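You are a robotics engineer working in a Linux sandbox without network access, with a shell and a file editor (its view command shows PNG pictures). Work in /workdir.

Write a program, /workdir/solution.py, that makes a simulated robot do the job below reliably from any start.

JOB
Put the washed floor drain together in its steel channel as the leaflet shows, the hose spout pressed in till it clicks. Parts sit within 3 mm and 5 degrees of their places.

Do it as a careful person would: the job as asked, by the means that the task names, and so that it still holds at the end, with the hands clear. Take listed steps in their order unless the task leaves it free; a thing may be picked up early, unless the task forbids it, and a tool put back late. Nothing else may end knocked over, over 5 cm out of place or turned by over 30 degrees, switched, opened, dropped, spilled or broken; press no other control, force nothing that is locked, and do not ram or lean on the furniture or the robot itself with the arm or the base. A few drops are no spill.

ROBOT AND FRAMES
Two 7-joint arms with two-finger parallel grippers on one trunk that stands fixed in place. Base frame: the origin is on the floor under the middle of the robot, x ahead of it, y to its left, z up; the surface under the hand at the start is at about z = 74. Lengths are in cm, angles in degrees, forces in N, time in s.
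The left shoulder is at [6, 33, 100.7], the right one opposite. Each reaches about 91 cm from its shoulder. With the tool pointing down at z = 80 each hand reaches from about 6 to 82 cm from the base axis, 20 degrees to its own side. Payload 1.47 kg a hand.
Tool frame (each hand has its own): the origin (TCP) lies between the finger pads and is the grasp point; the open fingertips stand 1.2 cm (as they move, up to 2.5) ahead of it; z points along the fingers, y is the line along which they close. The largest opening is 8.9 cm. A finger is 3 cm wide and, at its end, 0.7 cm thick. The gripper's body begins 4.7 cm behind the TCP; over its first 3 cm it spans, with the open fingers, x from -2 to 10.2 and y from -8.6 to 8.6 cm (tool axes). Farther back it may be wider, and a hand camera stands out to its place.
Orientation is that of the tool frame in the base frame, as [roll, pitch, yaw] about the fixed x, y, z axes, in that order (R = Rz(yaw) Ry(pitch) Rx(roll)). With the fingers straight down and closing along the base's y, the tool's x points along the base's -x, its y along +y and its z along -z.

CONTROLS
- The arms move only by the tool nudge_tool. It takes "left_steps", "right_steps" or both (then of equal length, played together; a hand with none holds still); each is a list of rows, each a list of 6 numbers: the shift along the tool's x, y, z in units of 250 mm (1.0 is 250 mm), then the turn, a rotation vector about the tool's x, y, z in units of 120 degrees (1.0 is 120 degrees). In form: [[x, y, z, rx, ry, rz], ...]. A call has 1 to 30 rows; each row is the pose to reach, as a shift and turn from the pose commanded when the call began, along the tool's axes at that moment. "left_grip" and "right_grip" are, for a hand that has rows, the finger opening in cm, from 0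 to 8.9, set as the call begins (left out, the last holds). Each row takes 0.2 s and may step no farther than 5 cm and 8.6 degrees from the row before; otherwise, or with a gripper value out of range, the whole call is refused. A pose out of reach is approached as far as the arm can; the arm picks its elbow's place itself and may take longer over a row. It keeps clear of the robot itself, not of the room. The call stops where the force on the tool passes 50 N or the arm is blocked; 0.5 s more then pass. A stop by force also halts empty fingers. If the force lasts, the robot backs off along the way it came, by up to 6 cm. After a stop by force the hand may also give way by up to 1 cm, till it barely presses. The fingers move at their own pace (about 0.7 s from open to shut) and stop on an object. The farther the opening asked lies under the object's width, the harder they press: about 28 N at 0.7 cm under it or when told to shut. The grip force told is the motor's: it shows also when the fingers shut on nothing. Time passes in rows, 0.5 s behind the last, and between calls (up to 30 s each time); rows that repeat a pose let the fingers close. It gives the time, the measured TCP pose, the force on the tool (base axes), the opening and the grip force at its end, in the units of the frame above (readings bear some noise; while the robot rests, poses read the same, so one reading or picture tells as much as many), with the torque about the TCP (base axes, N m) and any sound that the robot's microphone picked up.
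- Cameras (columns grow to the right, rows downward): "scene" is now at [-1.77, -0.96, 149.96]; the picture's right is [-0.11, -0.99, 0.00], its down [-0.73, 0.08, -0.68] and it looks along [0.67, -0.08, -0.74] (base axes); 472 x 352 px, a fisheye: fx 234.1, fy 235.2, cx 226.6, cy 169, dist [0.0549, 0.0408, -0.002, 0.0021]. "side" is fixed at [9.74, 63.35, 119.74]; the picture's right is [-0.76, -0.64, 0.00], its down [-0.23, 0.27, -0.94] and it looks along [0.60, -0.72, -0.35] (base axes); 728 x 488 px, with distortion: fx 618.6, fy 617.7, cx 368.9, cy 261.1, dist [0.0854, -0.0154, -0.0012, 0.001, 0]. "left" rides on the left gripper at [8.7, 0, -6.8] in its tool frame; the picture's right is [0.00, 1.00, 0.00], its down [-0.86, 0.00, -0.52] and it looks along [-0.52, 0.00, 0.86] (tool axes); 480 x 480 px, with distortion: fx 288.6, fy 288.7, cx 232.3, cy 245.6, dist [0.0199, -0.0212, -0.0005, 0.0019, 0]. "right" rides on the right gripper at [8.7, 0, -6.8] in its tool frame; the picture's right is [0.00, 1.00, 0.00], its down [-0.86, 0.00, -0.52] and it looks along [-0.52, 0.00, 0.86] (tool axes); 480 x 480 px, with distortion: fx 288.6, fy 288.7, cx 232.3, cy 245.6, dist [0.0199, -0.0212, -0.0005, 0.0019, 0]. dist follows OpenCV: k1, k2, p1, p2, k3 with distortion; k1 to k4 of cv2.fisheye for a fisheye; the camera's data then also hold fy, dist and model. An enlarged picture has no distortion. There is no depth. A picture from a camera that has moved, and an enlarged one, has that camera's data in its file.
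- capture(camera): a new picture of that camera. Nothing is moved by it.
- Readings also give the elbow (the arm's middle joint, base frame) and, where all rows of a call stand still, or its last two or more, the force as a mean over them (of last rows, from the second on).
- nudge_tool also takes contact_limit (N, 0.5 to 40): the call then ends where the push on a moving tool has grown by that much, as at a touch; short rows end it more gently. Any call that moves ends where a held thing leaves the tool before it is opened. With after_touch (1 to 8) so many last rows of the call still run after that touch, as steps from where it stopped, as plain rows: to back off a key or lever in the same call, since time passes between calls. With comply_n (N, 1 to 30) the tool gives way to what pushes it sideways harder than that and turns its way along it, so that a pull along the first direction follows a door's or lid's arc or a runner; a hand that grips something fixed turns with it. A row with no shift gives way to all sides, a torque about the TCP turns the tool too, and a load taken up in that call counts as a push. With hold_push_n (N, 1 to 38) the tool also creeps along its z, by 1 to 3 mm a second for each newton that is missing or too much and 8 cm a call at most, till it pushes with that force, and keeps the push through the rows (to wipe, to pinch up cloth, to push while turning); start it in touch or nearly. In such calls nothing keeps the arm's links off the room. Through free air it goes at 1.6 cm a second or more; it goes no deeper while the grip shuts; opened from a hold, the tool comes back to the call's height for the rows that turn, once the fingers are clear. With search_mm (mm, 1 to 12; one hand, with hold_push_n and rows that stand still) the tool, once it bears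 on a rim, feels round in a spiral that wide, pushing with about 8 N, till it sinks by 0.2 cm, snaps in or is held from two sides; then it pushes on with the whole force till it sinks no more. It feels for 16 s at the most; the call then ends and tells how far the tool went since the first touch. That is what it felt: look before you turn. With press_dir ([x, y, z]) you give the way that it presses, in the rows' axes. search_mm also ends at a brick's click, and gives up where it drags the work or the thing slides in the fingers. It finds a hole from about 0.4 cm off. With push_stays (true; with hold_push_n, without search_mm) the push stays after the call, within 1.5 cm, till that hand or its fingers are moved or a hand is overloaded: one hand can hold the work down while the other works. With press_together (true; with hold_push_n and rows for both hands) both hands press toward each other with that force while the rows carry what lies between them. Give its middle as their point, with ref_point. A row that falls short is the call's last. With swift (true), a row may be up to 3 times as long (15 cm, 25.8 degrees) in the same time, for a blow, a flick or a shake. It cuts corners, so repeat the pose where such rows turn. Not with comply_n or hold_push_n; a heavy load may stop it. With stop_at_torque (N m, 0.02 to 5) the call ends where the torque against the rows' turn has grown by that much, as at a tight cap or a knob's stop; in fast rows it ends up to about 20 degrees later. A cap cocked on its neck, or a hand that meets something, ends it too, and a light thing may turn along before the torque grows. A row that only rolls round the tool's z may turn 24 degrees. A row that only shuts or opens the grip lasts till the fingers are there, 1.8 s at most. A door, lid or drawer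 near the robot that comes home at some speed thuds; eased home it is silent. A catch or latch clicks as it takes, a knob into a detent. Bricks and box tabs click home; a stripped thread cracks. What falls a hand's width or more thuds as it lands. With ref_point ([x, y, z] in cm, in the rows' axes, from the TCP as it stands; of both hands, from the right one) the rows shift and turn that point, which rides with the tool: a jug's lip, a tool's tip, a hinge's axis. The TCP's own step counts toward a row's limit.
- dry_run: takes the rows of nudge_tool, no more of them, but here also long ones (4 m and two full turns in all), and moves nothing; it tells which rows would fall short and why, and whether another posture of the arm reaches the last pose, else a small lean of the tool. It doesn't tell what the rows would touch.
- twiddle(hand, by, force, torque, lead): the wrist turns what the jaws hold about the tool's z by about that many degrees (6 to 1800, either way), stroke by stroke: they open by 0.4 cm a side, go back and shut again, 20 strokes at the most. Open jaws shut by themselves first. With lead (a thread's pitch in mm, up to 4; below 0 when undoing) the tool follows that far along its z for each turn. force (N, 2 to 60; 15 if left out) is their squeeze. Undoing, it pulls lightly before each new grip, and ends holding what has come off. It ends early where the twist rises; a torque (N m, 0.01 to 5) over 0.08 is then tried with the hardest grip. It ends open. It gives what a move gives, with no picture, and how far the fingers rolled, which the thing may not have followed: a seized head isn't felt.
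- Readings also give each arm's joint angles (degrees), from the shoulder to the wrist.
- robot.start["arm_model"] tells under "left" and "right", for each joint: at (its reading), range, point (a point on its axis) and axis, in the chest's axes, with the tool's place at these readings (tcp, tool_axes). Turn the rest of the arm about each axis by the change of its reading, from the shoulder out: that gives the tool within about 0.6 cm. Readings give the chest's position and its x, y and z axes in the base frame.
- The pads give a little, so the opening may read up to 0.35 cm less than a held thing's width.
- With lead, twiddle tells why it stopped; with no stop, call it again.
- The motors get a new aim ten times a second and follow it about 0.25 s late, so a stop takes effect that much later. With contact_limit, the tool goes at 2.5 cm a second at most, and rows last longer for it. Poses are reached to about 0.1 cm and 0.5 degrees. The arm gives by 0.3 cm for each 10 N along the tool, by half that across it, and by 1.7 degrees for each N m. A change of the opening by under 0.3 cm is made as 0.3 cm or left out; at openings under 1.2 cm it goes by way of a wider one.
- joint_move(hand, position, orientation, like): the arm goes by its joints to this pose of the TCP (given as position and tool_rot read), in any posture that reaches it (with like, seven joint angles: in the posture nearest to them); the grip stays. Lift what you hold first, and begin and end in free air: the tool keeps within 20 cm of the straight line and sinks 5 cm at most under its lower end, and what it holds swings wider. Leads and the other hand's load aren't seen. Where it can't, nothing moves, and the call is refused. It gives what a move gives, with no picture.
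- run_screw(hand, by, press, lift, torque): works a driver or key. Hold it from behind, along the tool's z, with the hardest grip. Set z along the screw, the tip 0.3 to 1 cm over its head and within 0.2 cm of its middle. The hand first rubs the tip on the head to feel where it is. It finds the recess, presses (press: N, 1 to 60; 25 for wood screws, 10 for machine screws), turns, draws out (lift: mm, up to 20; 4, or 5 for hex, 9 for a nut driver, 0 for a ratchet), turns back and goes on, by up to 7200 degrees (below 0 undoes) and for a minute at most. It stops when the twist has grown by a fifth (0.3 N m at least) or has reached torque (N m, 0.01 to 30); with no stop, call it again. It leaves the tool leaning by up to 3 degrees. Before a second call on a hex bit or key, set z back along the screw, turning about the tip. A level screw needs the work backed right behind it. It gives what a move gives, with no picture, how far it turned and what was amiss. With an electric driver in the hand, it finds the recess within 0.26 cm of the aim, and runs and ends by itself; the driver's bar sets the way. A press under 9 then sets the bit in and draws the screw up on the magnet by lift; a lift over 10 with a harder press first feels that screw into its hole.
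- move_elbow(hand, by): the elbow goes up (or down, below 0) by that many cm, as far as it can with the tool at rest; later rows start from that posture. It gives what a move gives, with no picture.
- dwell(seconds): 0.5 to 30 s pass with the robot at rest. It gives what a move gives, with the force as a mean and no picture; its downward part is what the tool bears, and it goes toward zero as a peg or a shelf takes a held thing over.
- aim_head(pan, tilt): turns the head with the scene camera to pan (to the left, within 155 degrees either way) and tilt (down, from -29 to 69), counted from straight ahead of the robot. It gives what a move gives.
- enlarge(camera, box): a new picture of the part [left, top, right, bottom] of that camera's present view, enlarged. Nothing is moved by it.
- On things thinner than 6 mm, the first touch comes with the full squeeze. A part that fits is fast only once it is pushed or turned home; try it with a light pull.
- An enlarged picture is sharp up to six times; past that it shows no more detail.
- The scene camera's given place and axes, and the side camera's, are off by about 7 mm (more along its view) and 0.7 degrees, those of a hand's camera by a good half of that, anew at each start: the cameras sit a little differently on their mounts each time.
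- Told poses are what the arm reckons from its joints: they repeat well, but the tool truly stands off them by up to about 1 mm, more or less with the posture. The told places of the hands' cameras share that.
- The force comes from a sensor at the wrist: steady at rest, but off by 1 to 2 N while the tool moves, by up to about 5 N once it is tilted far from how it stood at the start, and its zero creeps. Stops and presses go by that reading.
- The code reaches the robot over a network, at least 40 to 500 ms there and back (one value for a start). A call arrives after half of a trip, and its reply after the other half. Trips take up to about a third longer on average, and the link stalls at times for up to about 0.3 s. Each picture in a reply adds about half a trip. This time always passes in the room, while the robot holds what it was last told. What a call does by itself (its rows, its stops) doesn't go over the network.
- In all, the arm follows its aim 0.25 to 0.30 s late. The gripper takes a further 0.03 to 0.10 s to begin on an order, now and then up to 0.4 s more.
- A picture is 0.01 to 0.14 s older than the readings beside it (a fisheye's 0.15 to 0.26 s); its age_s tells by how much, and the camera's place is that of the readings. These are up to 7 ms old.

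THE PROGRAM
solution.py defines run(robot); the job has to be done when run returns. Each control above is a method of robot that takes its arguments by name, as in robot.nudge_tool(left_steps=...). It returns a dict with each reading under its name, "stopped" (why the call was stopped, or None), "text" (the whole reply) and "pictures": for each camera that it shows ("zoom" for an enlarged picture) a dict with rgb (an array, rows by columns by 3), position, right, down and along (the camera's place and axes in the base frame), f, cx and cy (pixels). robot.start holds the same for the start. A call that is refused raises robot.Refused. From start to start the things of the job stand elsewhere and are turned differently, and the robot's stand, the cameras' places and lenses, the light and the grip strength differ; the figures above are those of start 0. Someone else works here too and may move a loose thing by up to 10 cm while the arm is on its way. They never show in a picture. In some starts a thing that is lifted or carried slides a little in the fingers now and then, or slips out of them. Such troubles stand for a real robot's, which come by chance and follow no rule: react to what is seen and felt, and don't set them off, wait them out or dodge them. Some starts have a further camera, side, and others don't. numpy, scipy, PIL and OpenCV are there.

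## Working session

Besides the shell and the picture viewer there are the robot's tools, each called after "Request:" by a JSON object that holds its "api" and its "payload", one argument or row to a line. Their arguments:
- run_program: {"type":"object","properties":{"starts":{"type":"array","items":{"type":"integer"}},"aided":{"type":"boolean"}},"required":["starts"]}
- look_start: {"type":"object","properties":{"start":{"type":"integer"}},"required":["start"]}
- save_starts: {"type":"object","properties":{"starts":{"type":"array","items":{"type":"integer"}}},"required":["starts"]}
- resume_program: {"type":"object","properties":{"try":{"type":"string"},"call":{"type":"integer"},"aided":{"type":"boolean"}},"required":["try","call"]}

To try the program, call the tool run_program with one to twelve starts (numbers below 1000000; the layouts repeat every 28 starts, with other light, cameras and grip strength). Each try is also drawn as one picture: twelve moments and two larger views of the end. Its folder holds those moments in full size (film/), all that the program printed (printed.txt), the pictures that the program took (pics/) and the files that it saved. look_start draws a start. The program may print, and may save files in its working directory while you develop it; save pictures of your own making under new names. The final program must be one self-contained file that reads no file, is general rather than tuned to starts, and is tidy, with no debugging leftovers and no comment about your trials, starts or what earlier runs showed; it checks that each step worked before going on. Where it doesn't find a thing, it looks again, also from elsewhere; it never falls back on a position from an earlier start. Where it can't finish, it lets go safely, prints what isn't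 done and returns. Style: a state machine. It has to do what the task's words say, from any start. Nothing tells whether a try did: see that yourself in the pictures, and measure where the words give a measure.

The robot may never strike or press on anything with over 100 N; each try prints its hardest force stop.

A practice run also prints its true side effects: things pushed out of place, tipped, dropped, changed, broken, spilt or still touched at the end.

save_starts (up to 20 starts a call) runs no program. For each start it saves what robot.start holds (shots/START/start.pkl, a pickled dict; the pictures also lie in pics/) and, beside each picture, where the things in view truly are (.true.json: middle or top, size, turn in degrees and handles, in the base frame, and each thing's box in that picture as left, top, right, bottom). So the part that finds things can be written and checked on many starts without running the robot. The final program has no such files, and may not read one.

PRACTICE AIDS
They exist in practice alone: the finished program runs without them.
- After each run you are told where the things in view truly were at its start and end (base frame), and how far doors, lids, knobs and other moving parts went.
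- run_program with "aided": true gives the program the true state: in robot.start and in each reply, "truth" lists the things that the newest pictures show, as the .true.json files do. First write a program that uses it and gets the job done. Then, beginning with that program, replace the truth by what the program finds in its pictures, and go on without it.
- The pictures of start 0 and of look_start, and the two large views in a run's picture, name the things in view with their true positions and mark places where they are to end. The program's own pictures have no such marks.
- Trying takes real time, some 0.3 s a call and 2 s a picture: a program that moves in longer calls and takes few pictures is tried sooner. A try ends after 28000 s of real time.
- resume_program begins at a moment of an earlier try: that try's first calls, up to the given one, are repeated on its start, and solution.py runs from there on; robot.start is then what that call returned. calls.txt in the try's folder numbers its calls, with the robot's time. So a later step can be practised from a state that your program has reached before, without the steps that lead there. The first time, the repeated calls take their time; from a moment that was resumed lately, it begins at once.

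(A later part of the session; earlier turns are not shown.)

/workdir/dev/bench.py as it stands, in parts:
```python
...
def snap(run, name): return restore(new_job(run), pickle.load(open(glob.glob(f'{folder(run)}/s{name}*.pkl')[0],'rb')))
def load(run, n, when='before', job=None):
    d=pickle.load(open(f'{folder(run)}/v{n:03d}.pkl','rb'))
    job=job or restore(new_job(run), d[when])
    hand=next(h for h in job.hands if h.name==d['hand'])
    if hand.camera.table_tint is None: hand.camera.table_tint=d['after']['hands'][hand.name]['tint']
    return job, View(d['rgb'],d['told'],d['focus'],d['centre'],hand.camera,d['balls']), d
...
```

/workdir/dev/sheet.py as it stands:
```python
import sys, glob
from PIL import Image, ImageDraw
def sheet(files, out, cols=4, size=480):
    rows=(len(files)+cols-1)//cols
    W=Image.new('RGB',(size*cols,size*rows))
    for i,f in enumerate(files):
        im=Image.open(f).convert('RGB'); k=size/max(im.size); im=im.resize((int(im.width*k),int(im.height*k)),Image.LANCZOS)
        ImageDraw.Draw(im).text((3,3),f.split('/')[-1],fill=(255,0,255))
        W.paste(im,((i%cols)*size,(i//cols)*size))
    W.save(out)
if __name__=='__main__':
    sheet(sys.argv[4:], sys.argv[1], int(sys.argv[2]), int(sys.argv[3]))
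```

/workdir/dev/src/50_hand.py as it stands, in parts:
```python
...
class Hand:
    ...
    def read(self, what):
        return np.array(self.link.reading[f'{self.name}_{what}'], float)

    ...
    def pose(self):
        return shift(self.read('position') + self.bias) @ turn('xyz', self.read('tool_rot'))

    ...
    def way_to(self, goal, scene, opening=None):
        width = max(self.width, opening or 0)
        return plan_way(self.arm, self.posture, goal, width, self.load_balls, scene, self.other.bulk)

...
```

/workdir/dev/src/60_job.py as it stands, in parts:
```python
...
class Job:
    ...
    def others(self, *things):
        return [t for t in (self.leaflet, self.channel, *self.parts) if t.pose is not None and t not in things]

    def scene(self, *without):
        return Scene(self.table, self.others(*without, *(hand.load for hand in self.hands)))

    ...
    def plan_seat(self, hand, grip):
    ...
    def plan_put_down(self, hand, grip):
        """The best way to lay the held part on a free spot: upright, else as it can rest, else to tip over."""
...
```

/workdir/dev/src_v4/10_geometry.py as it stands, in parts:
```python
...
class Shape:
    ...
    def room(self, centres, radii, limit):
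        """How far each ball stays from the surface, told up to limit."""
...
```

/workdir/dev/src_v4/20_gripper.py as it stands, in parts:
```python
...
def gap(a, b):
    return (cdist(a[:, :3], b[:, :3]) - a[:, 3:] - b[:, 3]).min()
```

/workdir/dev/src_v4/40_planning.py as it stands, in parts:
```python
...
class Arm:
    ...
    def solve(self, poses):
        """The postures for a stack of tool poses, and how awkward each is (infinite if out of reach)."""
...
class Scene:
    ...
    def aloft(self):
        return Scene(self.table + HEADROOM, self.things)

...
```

```bash
cd /workdir && cat dev/src/40_planning.py
```

```text
# ---------------------------------------------------------------- arm and planning

HEADROOM = 11       # the arms travel this high over the table: clear of the channel, wherever it may have been moved
STANDOFF = 7        # how far a hand stays back before and after a handover
OVERRUN = 0.35      # by how much a part may come down deeper than it is meant to
LOOSENING = 0.8     # how far the fingers open to let go in a narrow place
DETOURS = ((4, 0), (3, 4), (9, 5), (15, 3), (15, 12), (2, 12))      # up, and back toward the shoulder


class Arm:
    """The kinematics of one arm. Its postures keep the elbow up and the third joint at zero."""

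    def __init__(self, start, name):
        model = start['arm_model'][name]
        self.chest = pose(np.array(start['chest axes']).T, start['chest position'])
        self.at, self.points, self.axes = np.array(model['at']), np.array(model['point']), unit(np.array(model['axis']))
        self.tool = pose(Rotation.from_matrix(np.array(model['tool_axes']).T).as_matrix(), model['tcp'])
        self.mirror = np.sign(self.axes[0, 2])
        self.shoulder = put(self.chest, self.points[1])
        self.side = np.sign(self.shoulder[1])
        tool, joints = self.forward(np.zeros((1, 7)))
        self.tool_at_zero = (inv(self.chest) @ tool[0])[:3, :3]
        self.wrist = put(inv(tool[0]), joints[0, 5]) @ self.tool_at_zero.T
        self.upper, self.fore = np.diff(joints[0, [1, 3, 5]], axis=0) @ self.chest[:3, :3] @ (1j, 0, 1)

    def forward(self, q):
        """The tool's poses and the joints' places for a stack of postures."""
        T, joints = np.tile(self.chest, (len(q), 1, 1)), []
        for point, axis, angle in zip(self.points, self.axes, np.radians(q - self.at).T):
            joints.append(put(T, point))
            link = np.tile(np.eye(4), (len(q), 1, 1))
            link[:, :3, :3] = Rotation.from_rotvec(angle[:, None] * axis).as_matrix()
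            link[:, :3, 3] = point - link[:, :3, :3] @ point
            T = T @ link
        return T @ self.tool, np.stack(joints, 1)

    def solve(self, poses):
        """The postures for a stack of tool poses, and how awkward each is (infinite if out of reach)."""
        poses = inv(self.chest) @ poses
        R = poses[:, :3, :3] @ self.tool_at_zero.T
        base = poses[:, :3, 3] + R[:, :, 2] * self.wrist[2] - self.points[1]
        a, b, offset = abs(self.upper), abs(self.fore), 0 * base
        for _ in range(12):
            wrist = base + offset
            pan, reach = np.arctan2(wrist[:, 1], wrist[:, 0]), wrist[:, 2] + 1j * norm(wrist[:, :2], axis=1)
            bend = np.arccos(np.clip((abs(reach) ** 2 - a * a - b * b) / (2 * a * b), -1, 1))
            upper = np.angle(reach / (a + b * np.exp(1j * bend)))
            pitch = upper + bend - np.angle(self.fore)
            fore = Rotation.from_euler('ZY', np.c_[pan, pitch]).as_matrix()
            hand = np.swapaxes(fore, 1, 2) @ R
            before, offset = offset, unit(fore[:, :, 2] - R[:, :, 2] * hand[:, 2, 2:]) * -self.wrist[0]
        lift = upper - np.angle(self.upper)
        q = np.degrees(np.c_[pan, lift, 0 * pan, pitch - lift, np.arctan2(hand[:, 1, 2], hand[:, 0, 2]),
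                             np.arccos(np.clip(hand[:, 2, 2], -1, 1)), np.arctan2(hand[:, 2, 1], -hand[:, 2, 0])])
        q[:, ::2] *= self.mirror
        fine = ((norm(offset - before, axis=1) < 0.05) & (np.abs(q[:, [0, 1, 4, 6]]) < (120, 105, 150, 160)).all(1)
                & (q[:, 3] > 36) & (q[:, 3] < 165) & (q[:, 5] > 12) & (q[:, 5] < 160))
        cost = (2 * ramp(q[:, 3], 65, 36) ** 2 + ramp(q[:, 3], 130, 165) + ramp(q[:, 5], 40, 12) ** 2
                + 0.5 * (q[:, 4] / 100) ** 2 + 0.5 * (q[:, 6] / 140) ** 4)
        return q, np.where(fine, cost, np.inf)

    def limbs(self, q):
        """The balls of forearm and upper arm for a stack of postures."""
        joints = self.forward(q)[1]
        shoulder, elbow, wrist = joints[:, 1], joints[:, 3], joints[:, 5]
        centres = np.hstack([np.linspace(wrist, elbow, 7, axis=1), np.linspace(elbow, shoulder, 4, axis=1)])
        return np.dstack([centres, np.full(centres.shape[:2], 6.0)])

    def body(self, q, width):
        return np.concatenate([placed(sweep(width), self.forward(q)[0]), self.limbs(q)], 1)


@dataclass
class Scene:
    """What stands in the way: the table top and some things; the gripper may come closer to them by slack."""
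    table: float
    things: list
    slack: float = 0

    def aloft(self):
        return Scene(self.table + HEADROOM, self.things)

    def climb(self, shape, T):
        """How far a thing at pose T has to rise to travel."""
        return max(self.table + HEADROOM + 1.8 - put(T, shape.sparse)[:, 2].min(), 3)

    def room(self, balls, limit=1.5):
        room = np.minimum(balls[..., 2] - balls[..., 3] - self.table, limit)
        for thing in self.things:
            room = np.minimum(room, thing.shape.room(put(inv(thing.pose), balls[..., :3]), balls[..., 3], limit))
        return room

    def bears(self, shape, T):
        """Whether a thing could lie at this pose: neither afloat nor sunk into something."""
        skin, core = (dots(put(T, shape.middle + k * (shape.cloud - shape.middle))) for k in (1, 0.5))
        return self.room(skin).min() < 0.5 and self.room(core).min() > 0.16

    def tightness(self, widths, poses):
        """How close the gripper comes to anything at these openings and poses; infinite if it would touch."""
        balls = placed(sweep(*widths), poses)
        room, finger = self.room(balls) + self.slack, balls[..., 3] < 0.5
        fingers, rest = room[finger].min(), room[~finger].min()
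        if fingers < 0.08 or rest < 0.4:
            return np.inf
        return ramp(fingers, 0.3, 0.08) * 0.3 + ramp(rest, 1.5, 0.4) ** 2 * 1.5


def route(climb, aside=(0, 0, 0)):
    """The shifts that lead out from a place: first aside, then up."""
    return np.array([shift(p) for p in (*steps(np.zeros(3), aside, 0.5)[:-1], *steps(aside, aside + climb * UP, 1))])


def beside(points):
    """How far points in the channel's frame stay outside its rim, seen from above."""
    return (np.abs(points[:, :2]) - CHANNEL.half[:2]).max(1).min()


def ways_out(thing, channel):
    """The shortest level shifts after which a thing can be lifted past the channel's rim; more if it lies far under."""
    points = put(inv(channel.pose) @ thing.pose, thing.shape.sparse)
    if points[:, 2].max() > 7 or beside(points) > 2:
        return [np.zeros(3)]
    ways = [np.zeros(3)] * int(beside(points) > 0.4)
    for heading in range(0, 360, 30):
        for way in steps(np.zeros(3), turn('z', heading)[:3, 0] * 14, 0.5)[1:]:
            if CHANNEL.room(points + way, np.zeros(len(points)), 1).min() < 0.15:
                break
            if beside(points + way) > 2 and norm(way) > 2:
                ways.append(channel.pose[:3, :3] @ way)
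                break
    return sorted(ways, key=norm)[:3 if beside(points) > -4 else 6]


def best_pose(arm, poses, scene, tightness, routes, extra=0):
    """The handiest of these tool poses from which the arm can also follow one of the routes: (cost, index, route)."""
    q, cost = arm.solve(poses)
    cost, best, ends = cost + extra, (np.inf, None, None), np.array([shifts[-1] for shifts in routes])
    for i in np.argsort(cost):
        if cost[i] >= best[0]:
            break
        if cost[i] + tightness(poses[[i]]) >= best[0]:
            continue
        for shifts, above, cost_above in zip(routes, *arm.solve(ends @ poses[i])):
            total = cost[i] + cost_above / 3 + 0.3 * norm(shifts[-1, :2, 3])
            if (total < best[0] and np.abs(above - q[i]).max() < 60
                    and scene.room(arm.limbs(np.array([q[i], above]))).min() > 0.5):
                total += tightness(shifts @ poses[i])
                best = (total, i, shifts) if total < best[0] else best
    return best


def plan_pick(arm, thing, grip, scene, routes, tried):
    """How to take a thing out of a scene with this grip, rather not as already tried: (cost, tool pose, route)."""
    def tightness(poses):
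        around = scene.tightness((grip.opening, grip.width), poses)
        return around if np.isinf(around) else around + Scene(-np.inf, [thing]).tightness([grip.opening], poses)

    poses = thing.swivelled(grip.swivel) @ thing.kind.spins @ grip.pose
    poses = poses[(poses[:, 2, 2] < -0.45) & (np.abs(poses[:, 2, 1]) < (0.5 if thing.kind.spin else 0.35))]
    if not len(poses):
        return np.inf, None, None
    extra = 1.5 * (1 + poses[:, 2, 2])
    for T in tried:
        change = (poses - T)[:, :3]
        extra += 2.5 * (norm(change[..., 3], axis=1) < 1.5) * (norm(change[..., :3], axis=(1, 2)) < 0.6)
    cost, i, shifts = best_pose(arm, poses, scene, tightness, routes, extra)
    return cost, None if i is None else poses[i], shifts


def plan_release(arm, grip, places, scene, climb, extra=0):
    """How to bring a held part down to one of these poses and let go: (cost, index)."""
    tightness = partial(scene.tightness, (grip.width, grip.width + LOOSENING))
    return best_pose(arm, places @ grip.pose, scene, tightness, [route(climb)], extra)[:2]


def plan_handover(giver, given, taker, taken, kind, scene):
    """Where in the air the taker can get its grip on a part that the giver holds: (cost, part's pose, taker's grip)."""
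    def clearance(grip):
        room = 1
        for back, (still, moving) in product((0, 1, 2, 4), ((given, grip), (grip, given))):
            room = min(room, gap(placed(sweep(still.width), still.pose),
                                 placed(sweep(moving.width, moving.opening), moving.pose @ shift(0, 0, -back))))
            if room < 0.3:
                break
        return room

    takes = np.array([shift(x, 0, scene.table + z) @ aim(-taker.side * heading, lean) @ turn('z', roll)
                      for (x, z), heading, lean, roll
                      in product(((46, 24), (54, 27)), (45, 70, 95), range(15, 91, 15), range(0, 360, 30))])
    q_take, cost_take = taker.solve(takes)
    cost_take += taker.solve(takes @ shift(0, 0, -STANDOFF))[1]
    best = np.inf, None, None
    for spin in kind.spins:
        grip = replace(taken, pose=spin @ taken.pose)
        room = clearance(grip)
        if room < 0.3:
            continue
        gives = takes @ inv(grip.pose) @ given.pose
        q_give, cost = giver.solve(gives)
        cost += giver.solve(gives @ shift(0, 0, -STANDOFF))[1] + cost_take + 3 * (1 - room)
        for i in np.argsort(cost)[:6]:
            if cost[i] < best[0]:
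                a, b = taker.body(q_take[[i]], grip.opening)[0], giver.body(q_give[[i]], given.width)[0]
                limbs = min(gap(taker.limbs(q_take[[i]])[0], b), gap(giver.limbs(q_give[[i]])[0], a))
                if limbs > 4 and scene.aloft().room(np.vstack([a, b])).min() > 1:
                    best = cost[i], takes[i] @ inv(grip.pose), grip
    return best


def plan_way(arm, start, goal, width, load, scene, other):
    """Tool poses that lead from the posture start to goal, clear of the scene and of the other arm's balls."""
    def free(a, b):
        postures = steps(a, b, 2)
        balls = np.concatenate([arm.body(postures, width), placed(load, arm.forward(postures)[0])], 1)
        return min(scene.room(balls).min(), min(gap(row, other) for row in balls[::2]) - 1)

    def detours(T):
        inward = unit((arm.shoulder - T[:3, 3]) * (1, 1, 0))
        poses = [shift(UP * up + inward * back) @ T for up, back in DETOURS]
        q, cost = arm.solve(np.array(poses + [T @ shift(0, 0, -10)]))
        return [[]] + [[posture] for posture in q[np.isfinite(cost)]]

    end = arm.solve(goal[None])[0][0]
    needed = min(1.2, free(start, start) - 0.25, free(end, end) - 0.25)
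    ways = [[start, *a, *b, end] for a, b in product(detours(arm.forward(start[None])[0][0]), detours(goal))]
    clear = lru_cache(None)(lambda a, b: free(np.array(a), np.array(b)) >= needed)
    for way in sorted(ways, key=lambda way: norm(np.diff(way, axis=0), axis=1).sum()):
        legs = list(zip(way, way[1:]))
        if all(clear(tuple(a), tuple(b)) for a, b in legs):
            return arm.forward(np.vstack([steps(a, b, 0.5) for a, b in legs]))[0]
    return None


def plan_looks(hand, points, scene, earlier, leans, count=3):
    """Tool poses that show these points on a slant and otherwise than the earlier views did, the best first."""
    middle, arm, lens, other, load = points.mean(0), hand.arm, hand.lens_pose, hand.other.bulk, hand.load_balls
    near = max(21, 1.9 * norm(points - middle, axis=1).max())
    choices = list(product(range(0, 360, 15), leans, np.radians((31, 14)), (1, 1.25, 1.6, 2.1)))
    poses = np.array([shift(middle) @ aim(heading, lean) @ shift(-lens[:3, 3])
                      @ shift(near * far * np.sin(a), 0, -near * far * np.cos(a)) for heading, lean, a, far in choices])
    cameras = poses @ lens
    sights = unit(middle - cameras[:, :3, 3])
    q, cost = arm.solve(poses)
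    cost += 1.5 * np.array(choices)[:, 3] + np.abs(angle_between(sights, -UP) - 32) / 12
    cost += norm(q - hand.posture, axis=1) / 120
    for view in earlier:
        cost += 3 * ramp(angle_between(sights, middle - view.eye), 45, 10)
        cost += 2 * ramp(angle_between(cameras[:, :3, 0], view.T[:3, 0]), 70, 20)
    local = put(inv(cameras), points)
    cost += 8 * (np.abs(local[..., :2]).max(-1) > 0.76 * local[..., 2]).mean(1)
    best = []
    for i in np.argsort(cost)[:np.isfinite(cost).sum()]:
        if len(best) == count and cost[i] > best[-1][0]:
            break
        body = np.vstack([arm.body(q[[i]], hand.width)[0], placed(load, poses[i])])
        if scene.aloft().room(body).min() >= 1.5 and gap(body, other) > 4:
            hidden = 1 - in_sight(cameras[i, :3, 3], points, np.vstack([body, other]), scene.things).mean()
            best = sorted(best + [(cost[i] + 10 * hidden, i)])[:count]
    return [poses[i] for _, i in best]
```

```bash
cd /workdir && cat > /tmp/t22.py <<'E'
exec(open('/workdir/dev/bench.py').read())
job,view,d=load('048_start12',102,'after')
h=job.hand; p=job.part
print('grip',h.grip.pose,h.grip.width,h.grip.final,'part',p.pose)
for t in job.others(): print(t.kind.name,t.middle,t.done)
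print(job.plan_seat(h,h.grip).cost, job.plan_put_down(h,h.grip).cost)
job,view,d=load('048_start12',102,'before')
print('grip',job.hand.grip.pose, job.plan_seat(job.hand,job.hand.grip).cost, job.plan_put_down(job.hand,job.hand.grip).cost)
E
python /tmp/t22.py; python dev/sheet.py /tmp/s.png 3 400 runs/048_start12/v10[125].jpg runs/048_start12/v108.jpg runs/048_start12/v111.jpg runs/048_start12/v150.jpg
```

```text
grip [[-0.56 -0.83 -0.01 -0.12]
 [-0.83  0.56 -0.01  0.03]
 [ 0.01 -0.   -1.    2.1 ]
 [ 0.    0.    0.    1.  ]] 5.4 True part [[-0.24 -0.97  0.02 66.86]
 [ 0.97 -0.24 -0.   12.93]
 [ 0.01  0.02  1.   87.18]
 [ 0.    0.    0.    1.  ]]
leaflet [89.9  -1.84 87.3 ] False
channel [62.63 -4.73 79.29] False
seal [62.63 -4.73 78.85] True
odour trap [62.63 -4.73 78.28] True
dip tube [62.68 -4.64 79.28] True
hair basket [66.88 12.93 88.53] False
hair comb [ 62.57 -47.19  75.11] False
hair comb [ 69.45 -24.23  75.11] False
grate [ 86.21 -44.57  74.98] False
hose spout [ 68.47 -37.37  75.79] False
inf inf
grip [[-0.56 -0.83 -0.    0.  ]
 [-0.83  0.56  0.    0.01]
 [-0.    0.   -1.    2.5 ]
 [ 0.    0.    0.    1.  ]] 0.44310140951756016 6.709253624434463
```

View /tmp/s.png

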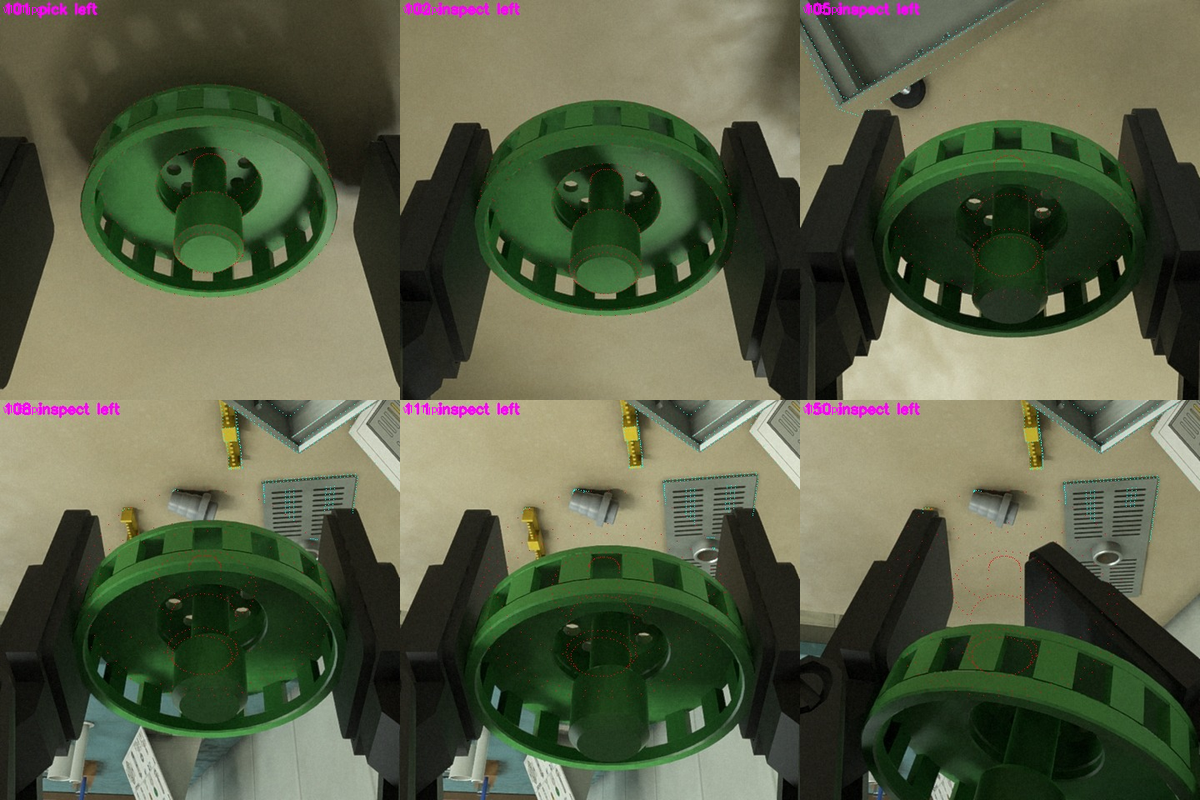

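```bash
cd /workdir && grep -n -B22 -A12 -m1 "has slid in the fingers" runs/048_start38/log.txt | cut -c1-170; grep -n -B14 -A8 -m1 "no free way" runs/048_start38/log.txt | cut -c1-170;  echo ......; grep -v "^  c" runs/048_start37/log.txt | grep -A42 "DROP hose" | cut -c1-190
```

```text
597-  c469 nudge l n10 t1288 [ 53.77  33.95 109.39] F [-0.4  0.   0.3] w 3.84 0.0 q [  0  -6  -1 105   0  74 -44] 
598-  c470 nudge l n10 t1292 [ 60.6    6.46 100.3 ] F [-0.2  0.2 -0.3] w 3.84 0.0 q [ 17  24  13  80  -8  73 -49] 
599-  c471 nudge l n10 t1295 [ 54.48 -13.52  89.7 ] F [-0.2  0.1 -0.1] w 3.84 0.0 q [ 33  47  18  62 -14  73 -53] 
600-    v135 0.47 
601-  c473 nudge l n20 L6 t1300 [ 54.47 -13.51  79.98] F [-0.3  0.1 -0.1] w 3.84 0.0 q [ 33  52  17  69 -16  61 -52] 
602-    v136 0.55 
603-  c475 nudge l n11 L6 t1305 [ 54.5  -13.53  76.92] F [-0.1  0.2  0.1] w 3.84 0.0 q [ 33  55  17  69 -16  58 -52] 
604-    v137 0.50 
605-  c477 nudge l n4 t1308 [ 54.48 -13.54  76.93] F [-0.2  0.1  0.1] w 2.11 27.3 q [ 33  55  17  69 -16  58 -52] 
606-  c478 nudge l n6 L12 t1310 [ 54.46 -13.51  78.92] F [-0.3  0.  -0.2] w 2.11 26.9 q [ 33  53  17  69 -16  60 -52] 
607-  c479 nudge l n7 t1312 [ 54.42 -13.51  89.78] F [-0.2  0.2  0. ] w 2.11 27.3 q [ 33  47  19  62 -14  73 -53] 
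608-INSPECT hair comb real 999 call 479
609-  -> HAND_OVER left cost 4.08 grip [ 0.  -0.   3.2] lean 0 w 1.4
610-    v138 0.48 
611-HAND_OVER hair comb real 1000 call 480
612-  c481 nudge l n2 t1316 [ 54.43 -13.51  90.11] F [-0.2  0.   0. ] w 2.11 27.7 q [ 33  47  19  62 -14  74 -53] 
613-  c482 nudge l n13 t1319 [55.11 -3.24 94.24] F [-1.   0.5 -0.3] w 2.11 27.9 q [ 54  41  -1  73 -46  88 -21] 
614-  c483 nudge l n12 t1323 [ 55.25  -1.83 107.96] F [-1.   0.6  0. ] w 2.09 27.3 q [ 70  38 -14  81 -75 100   7] 
615-  c484 nudge l n12 t1326 [56.61 -4.59 97.34] F [-1.1  0.8  0.1] w 2.09 27.5 q [ 70  56 -14  74 -78 102  25] 
616-  c485 nudge r n11 t1329 [ 52.42 -26.42 111.43] F [-0.1 -0.8 -1.1] w 3.21 0.2 q [-34 -10  33 104  18  78  31] 
617-  c486 nudge r n10 t1332 [ 54.09  -1.74 107.62] F [-0.3 -1.2 -0.6] w 3.21 0.1 q [-12  19  48  85  -1  75  89] 
618-  c487 move_ r n0 t1334 [ 54.1   -1.76 107.64] F [-0.5 -0.9 -0.5] w 3.21 0.0 q [ 8 15 23 84  8 76 83] 
619:  TROUBLE the hair comb has slid in the fingers
620-    v139 0.38 0.59 
621-    v140  
622-RECOVER hair comb real 1030 call 489
623-  c490 nudge r n11 t1345 [ 48.91 -34.21 110.68] F [-0.3 -0.2 -0.7] w 3.21 0.1 q [-10 -16   4 113   8  75  20] 
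624-  c491 nudge r n10 t1348 [ 29.93 -49.97 108.08] F [-0.6 -0.4 -1.1] w 3.21 0.0 q [-15 -50 -18 140  -7  75 -27] 
625-  c492 move_ r n0 t1349 [ 29.99 -50.05 108.07] F [-0.4 -1.1 -1.3] w 3.21 0.1 q [-21 -48 -14 140  -3  75 -31] 
626-  c493 nudge l n9 t1352 [56.5   3.93 98.04] F [-0.4  0.2  0. ] w 2.09 26.9 q [ 57  44  -8  73 -57 102   4] 
627-  c494 nudge l n9 t1355 [ 53.65   7.07 100.76] F [-0.5  0.  -0.6] w 2.09 27.4 q [ 44  32   0  72 -34 102 -17] 
628-  c495 nudge l n9 t1358 [ 50.19   5.89 107.91] F [-0.1  0.  -0.4] w 2.09 27.5 q [ 32  19   5  73 -11 100 -38] 
629-    v141 0.40 0.46 0.56 J1.57 J1.84 J1.95 0.56 
630-  c497 nudge l n13 t1364 [ 50.27   9.48 107.68] F [-0.1 -0.1 -0.2] w 2.09 27.1 q [29 12 -1 82  0 93  6] 
631-  c498 nudge l n12 t1367 [ 50.18  12.67 107.63] F [ 0.   0.1 -0.3] w 2.09 27.3 q [27  5 -6 93  8 86 48] 
641-  c505 nudge l n10 t1387 [47.11 -4.68 94.52] F [-1.1  1.1  0. ] w 2.09 27.5 q [ 67  44   4  97 -85 109  38] 
642-  c506 nudge r n10 t1390 [ 47.39 -25.91 108.6 ] F [-0.2 -0.7 -0.8] w 3.21 0.1 q [-15 -20  16 119  16  72  31] 
643-  c507 nudge r n10 t1393 [ 46.04  -1.75 104.66] F [-0.1 -0.7 -0.5] w 3.21 0.0 q [ -4  -1  36 107  15  67  82] 
644-    v144 0.62 
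645-    v145  
646-  c510 nudge r n14 L5 t1399 [ 46.49  -0.34 100.89] F [-0.1 -1.  -0.3] w 3.21 0.0 q [ -2   4  37 109  12  62  90] 
647-    v146 0.56 
648-    v147  
649-  c513 nudge r n11 L5 t1405 [46.45  0.49 98.06] F [ 0.1 -0.8 -0.6] w 3.21 0.1 q [ -1   6  38 112  11  56  91] 
650-  c514 nudge r n2 t1406 [46.3   0.52 97.9 ] F [ 0.2 -0.7 -0.6] w 3.21 0.1 q [ -1   6  38 112  11  56  91] 
651-  c515 nudge r n4 t1408 [46.32  0.53 97.92] F [ 0.1 -0.7 -0.1] w 1.4 25.1 q [ -1   6  38 112  11  56  91] 
652-  c516 nudge l n4 t1410 [47.09 -4.7  94.52] F [-0.9  0.8  0.2] w 3.79 0.0 q [ 67  44   4  97 -85 109  38] 
653-  c517 nudge l n5 t1412 [41.44 -8.79 93.47] F [-0.8  1.   0.4] w 3.84 0.0 q [ 72  49   6  90 -81 115  37] 
654-  c518 nudge l n2 t1414 [41.46 -8.79 93.82] F [-1.   0.9  0.2] w 3.84 0.1 q [ 72  48   6  90 -81 115  37] 
655:  TROUBLE there is no free way for the left hand
656-RECOVER hair comb real 1106 call 518
657-  TROUBLE there is no free way for the left hand
658-RECOVER hair comb real 1106 call 518
659-  TROUBLE there is no free way for the left hand
660-RECOVER hair comb real 1107 call 518
661-  TROUBLE there is no free way for the left hand
662-RECOVER hair comb real 1107 call 518
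663-  TROUBLE there is no free way for the left hand
......
  DROP hose spout [-5.03 -3.08 21.8 ]
  TROUBLE the hose spout has slipped out of the fingers
RECOVER hose spout real 1895 call 863
    v251 J0.62 J0.57 J0.71 0.30 0.41 0.57 J0.90 J1.04 J1.65 0.57 
    v252 J0.28 J0.64 J0.53 0.35 0.40 0.54 J0.87 J1.08 J1.27 0.54 0.55 
FIND hose spout real 1910 call 871
SEARCH hose spout real 1910 call 871
    v253 0.15 J0.60 0.00 0.00 0.00 0.00 J0.60 J0.00 J0.00 J0.00 J0.00 
SEARCH hose spout real 1922 call 876
    v254 0.22 0.26 0.35 0.30 0.33 0.30 0.31 0.23 0.21 0.35 0.35 0.24 0.28 0.21 
    v255 J0.71 J0.89 J0.84 J0.80 J0.88 J0.70 J0.75 J0.68 J0.88 J0.68 J0.73 J0.67 J0.72 J0.27 
SEARCH hose spout real 1945 call 882
TAKE_STOCK hose spout real 1945 call 882
    v256  
    v257 0.70 0.15 J0.47 0.16 0.24 J0.56 J1.03 
    v258  
    v259 0.15 J0.88 J0.70 J0.58 J0.70 J0.87 J1.03 J0.67 J0.77 J0.63 J0.75 J0.87 J0.87 J0.64 
FIND hose spout real 1982 call 902
SEARCH hose spout real 1982 call 902
    v260 0.00 0.00 0.31 0.00 0.00 0.25 J0.00 J0.00 J0.00 J0.00 J1.15 J0.00 J0.00 J1.11 
SEARCH hose spout real 1993 call 905
    v261 0.16 0.15 0.16 0.20 J0.76 J0.88 J0.67 J0.84 
SEARCH hose spout real 2004 call 909
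    v262 0.29 0.47 0.29 0.25 0.39 0.27 0.32 0.34 0.34 0.35 0.39 0.37 0.19 0.30 
    v263 J0.86 J0.87 J0.79 J1.06 J0.87 J1.25 J0.81 J0.95 J0.79 J0.81 J0.88 J0.73 J0.66 J0.32 
FIND hose spout real 2029 call 915
    v264 0.18 0.27 0.40 0.21 0.38 0.19 J0.80 J1.09 J1.23 J0.99 J1.24 J0.69 
    v265 0.25 0.20 0.23 0.15 J0.88 J0.82 J0.91 J0.81 
SEARCH hose spout real 2043 call 920
TAKE_STOCK hose spout real 2043 call 920
    v266  
    v267 0.71 
    v268  
    v269 0.44 0.17 0.27 0.14 0.37 J0.84 J0.98 J1.25 J0.86 J0.76 J0.56 J0.81 J0.44 J1.05 
FIND hose spout real 2070 call 934
    v270 J0.71 J0.67 0.21 0.19 0.16 0.31 0.17 0.15 J0.72 J0.82 J0.77 J0.81 J0.74 J0.22 
SEARCH hose spout real 2081 call 937
    v271 0.00 0.00 0.00 0.60 0.26 0.31 J0.00 J0.00 J0.00 J0.00 J0.00 J0.00 J0.86 J1.01 
SEARCH hose spout real 2088 call 941
    v272 0.27 0.25 0.28 0.29 J1.14 J1.26 J1.14 J1.14 
FIND hose spout real 2098 call 945
    v273 0.21 0.22 0.24 0.24 0.24 0.20 J1.07 J1.03 J1.12 J0.86 J1.06 J1.21 
    v274 0.15 0.17 0.14 0.16 J0.82 J0.97 J0.81 J0.81 
```

```bash
cd /workdir && cat > /tmp/t23.py <<'E'
import glob,pickle,os,numpy as np,re
np.set_printoptions(precision=2,suppress=True)
for run in sorted(glob.glob('/workdir/runs/0[234]*')):
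    out=[]
    for f in sorted(glob.glob(run+'/s[0-9]*_*.pkl')):
        st=os.path.basename(f)[:-4].split('_',1)[1]
        if st not in('inspect','seat','check','recover','put_down'): continue
        s=pickle.load(open(f,'rb'))
        if s['part']!=3: continue
        g=s['hands'][s['hand']]['grip']
        if g is None or g[1] not in (5.4,1.4): continue
        lean=np.degrees(np.arccos(-g[0][2,2]))
        out.append('%s w%.1f z%.2f l%.0f'%(st[:3],g[1],g[0][2,3],lean) if not out or st=='inspect' else '%s %.2f/%.0f'%(st[:3],g[0][2,3],lean))
    if out: print(os.path.basename(run),' '.join(out[:5]))
E
python /tmp/t23.py | tail -62; grep -n "^BASKET" -A6 dev/src/10_geometry.py
```

```text
021_start7 ins w5.4 z2.58 l0 sea 2.61/0 che 3.84/1
022_start10 ins w5.4 z2.54 l0 sea 2.57/1 che 2.59/1
022_start11 ins w5.4 z3.04 l22 sea 3.08/23 che 3.01/22
022_start8 ins w5.4 z2.84 l8 put 2.96/8 ins w5.4 z2.60 l0 sea 2.62/1 che 2.61/1
022_start9 ins w5.4 z2.59 l0 sea 2.59/1 che 2.57/1
024_start12 ins w5.4 z2.51 l0 put 2.56/0 ins w5.4 z2.57 l0 sea 2.62/0 rec 2.62/0
024_start13 ins w5.4 z2.54 l0 sea 2.55/0 rec 2.55/0 ins w5.4 z2.56 l0 put 2.53/1
024_start38 ins w5.4 z2.65 l0 sea 2.70/0 rec 2.70/0 che 2.70/0
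026_start37 ins w5.4 z2.63 l0 sea 2.62/0 che 2.63/0
027_start28 ins w5.4 z2.54 l0 sea 2.49/1 che 2.50/1
027_start29 ins w5.4 z2.56 l8 sea 2.58/8 che 2.65/9
027_start30 ins w5.4 z2.52 l0 put 2.58/0 ins w5.4 z2.61 l0 sea 2.68/1 che 2.73/1
027_start32 ins w5.4 z2.49 l1 put 2.47/0 ins w5.4 z2.58 l0 sea 2.60/1 che 2.54/1
029_start31 ins w5.4 z2.51 l0 put 2.46/0 ins w5.4 z2.61 l0 sea 2.55/0 che 2.55/1
029_start33 ins w5.4 z2.60 l0 put 2.12/0 ins w5.4 z2.55 l0 sea 2.53/0 che 2.53/0
029_start34 ins w5.4 z2.79 l8 sea 2.78/9 che 2.68/9
029_start35 ins w5.4 z2.47 l0 put 2.47/0 ins w5.4 z2.58 l0 put 2.57/1 ins w5.4 z2.56 l0
029_start36 ins w5.4 z2.86 l8 put 2.90/8 ins w5.4 z2.56 l0 sea 2.65/1 che 2.59/1
029_start39 ins w5.4 z3.00 l23 sea 2.98/23 che 2.99/23
029_start40 ins w5.4 z2.57 l0 sea 2.69/0 che 2.69/1
029_start41 ins w5.4 z2.60 l0 sea 2.67/1 che 2.68/1
029_start56 ins w5.4 z2.59 l0 sea 2.55/1 che 2.58/1
029_start57 ins w5.4 z2.78 l15 sea 2.83/15 che 2.80/15
029_start58 ins w5.4 z2.59 l0 sea 2.63/1 che 2.62/1
029_start60 ins w5.4 z2.55 l0 sea 2.55/0 che 2.54/0
031_start59 ins w5.4 z2.64 l0 sea 2.60/0 rec 2.60/0 ins w5.4 z3.32 l0 sea 3.35/0
031_start61 ins w5.4 z2.53 l0 sea 2.50/0 rec 2.50/0 ins w5.4 z2.60 l0 sea 2.70/0
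031_start62 ins w5.4 z2.83 l8 sea 2.86/9 rec 2.86/9 ins w5.4 z2.55 l0 sea 2.55/0
031_start63 rec w5.4 z2.97 l8 rec 2.83/8 ins w5.4 z2.59 l0 sea 2.50/1 che 2.48/1
031_start64 ins w5.4 z3.07 l15 sea 3.09/15 rec 3.09/15 ins w5.4 z3.24 l0 sea 3.26/1
033_start67 ins w5.4 z3.02 l22 sea 3.04/23 che 3.06/22
039_start19 ins w5.4 z3.03 l30 sea 2.99/31 che 2.95/31
039_start22 ins w5.4 z2.88 l8 sea 2.94/8 che 2.96/8
041_start17 ins w5.4 z2.77 l8 sea 2.82/9 che 2.78/9
041_start42 ins w5.4 z2.53 l0 sea 2.59/0 che 2.56/0
041_start43 ins w5.4 z2.52 l0 sea 2.60/1 che 2.59/1
041_start44 ins w5.4 z3.00 l22 sea 2.98/22 che 2.98/22
041_start46 ins w5.4 z2.59 l0 sea 2.66/1 rec 2.66/1 ins w5.4 z2.66 l1 rec 2.66/1
041_start47 ins w5.4 z3.11 l22 sea 2.96/22 che 2.98/23
041_start48 ins w5.4 z2.54 l0 sea 2.53/1 che 2.56/1
041_start49 ins w5.4 z2.83 l8 sea 2.84/8 che 2.83/8
041_start50 ins w5.4 z2.83 l8 sea 2.73/9 che 2.74/8
041_start51 ins w5.4 z2.53 l0 sea 2.54/1 che 2.54/1
041_start52 ins w5.4 z2.84 l15 sea 2.80/15 che 2.80/15
041_start53 ins w5.4 z2.56 l0 sea 2.56/1 che 2.55/0
048_start12 ins w5.4 z2.50 l0 rec 2.10/1 ins w5.4 z2.10 l1 rec 2.10/1 ins w5.4 z2.10 l1
048_start13 ins w5.4 z2.54 l0 sea 2.55/1 rec 2.55/1 che 2.55/1
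048_start37 ins w5.4 z2.60 l0 sea 2.57/0 rec 2.57/0 ins w5.4 z3.30 l0 sea 3.27/1
048_start38 ins w5.4 z2.55 l0 sea 2.62/1 rec 2.62/1 che 2.62/1
243:BASKET = Shape([(0, 0), (1.45, 0), (1.45, 0.75), (2.7, 0.75), (2.7, 1.8), (2.46, 1.8), (2.46, 0.93), (1.2, 0.93),
244-                (1.2, 0.2), (0.38, 0.2), (0.38, 1.72), (0.7, 1.72), (0.7, 2.6), (0.6, 2.7), (0, 2.7)])
245-SPOUT = Shape([(0.9, 0), (1.3, 0), (1.45, 0.15), (1.45, 1.2), (2.1, 1.2), (2.1, 1.9), (1.9, 2.1), (1.55, 2.1),
246-               (1.45, 3.3), (1.3, 4.5), (1.15, 5.7), (0.9, 5.7), (0.9, 0)])
247-LEAFLET = Shape((), [block(14.85, 21, -0.3, 0)], rectangle(14.85, 21, 0), spacing=0.6)
```

```bash
cd /workdir && cat > /tmp/t24.py <<'E'
exec(open('/workdir/dev/bench.py').read())
job=snap('048_start38','518_recover')
L,R=job.hands
print(L.pose[:3,3],R.pose[:3,3],'gap',gap(L.bulk,R.bulk),'room',job.scene().aloft().room(L.bulk).min(), 'solve', L.arm.solve(L.pose[None]), L.posture)
print('L way',L.way_to(L.home,job.scene().aloft()) is not None,'R way',R.way_to(R.home,job.scene().aloft()) is not None)
E
python /tmp/t24.py; python dev/sheet.py /tmp/s.png 3 400 runs/048_start37/v25[245].jpg runs/048_start37/v26[234].jpg
```

```text
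[41.46 -8.78 93.77] [46.31  0.52 97.91] gap 4.947900006988931 room 1.0139105942125042 solve (array([[ 77.03,  48.29,   0.  ,  89.86, -77.93, 111.45,  36.34]]), array([0.31])) [ 72.3  48.5   6.4  89.7 -81.3 114.8  36.9]
L way False R way True
```

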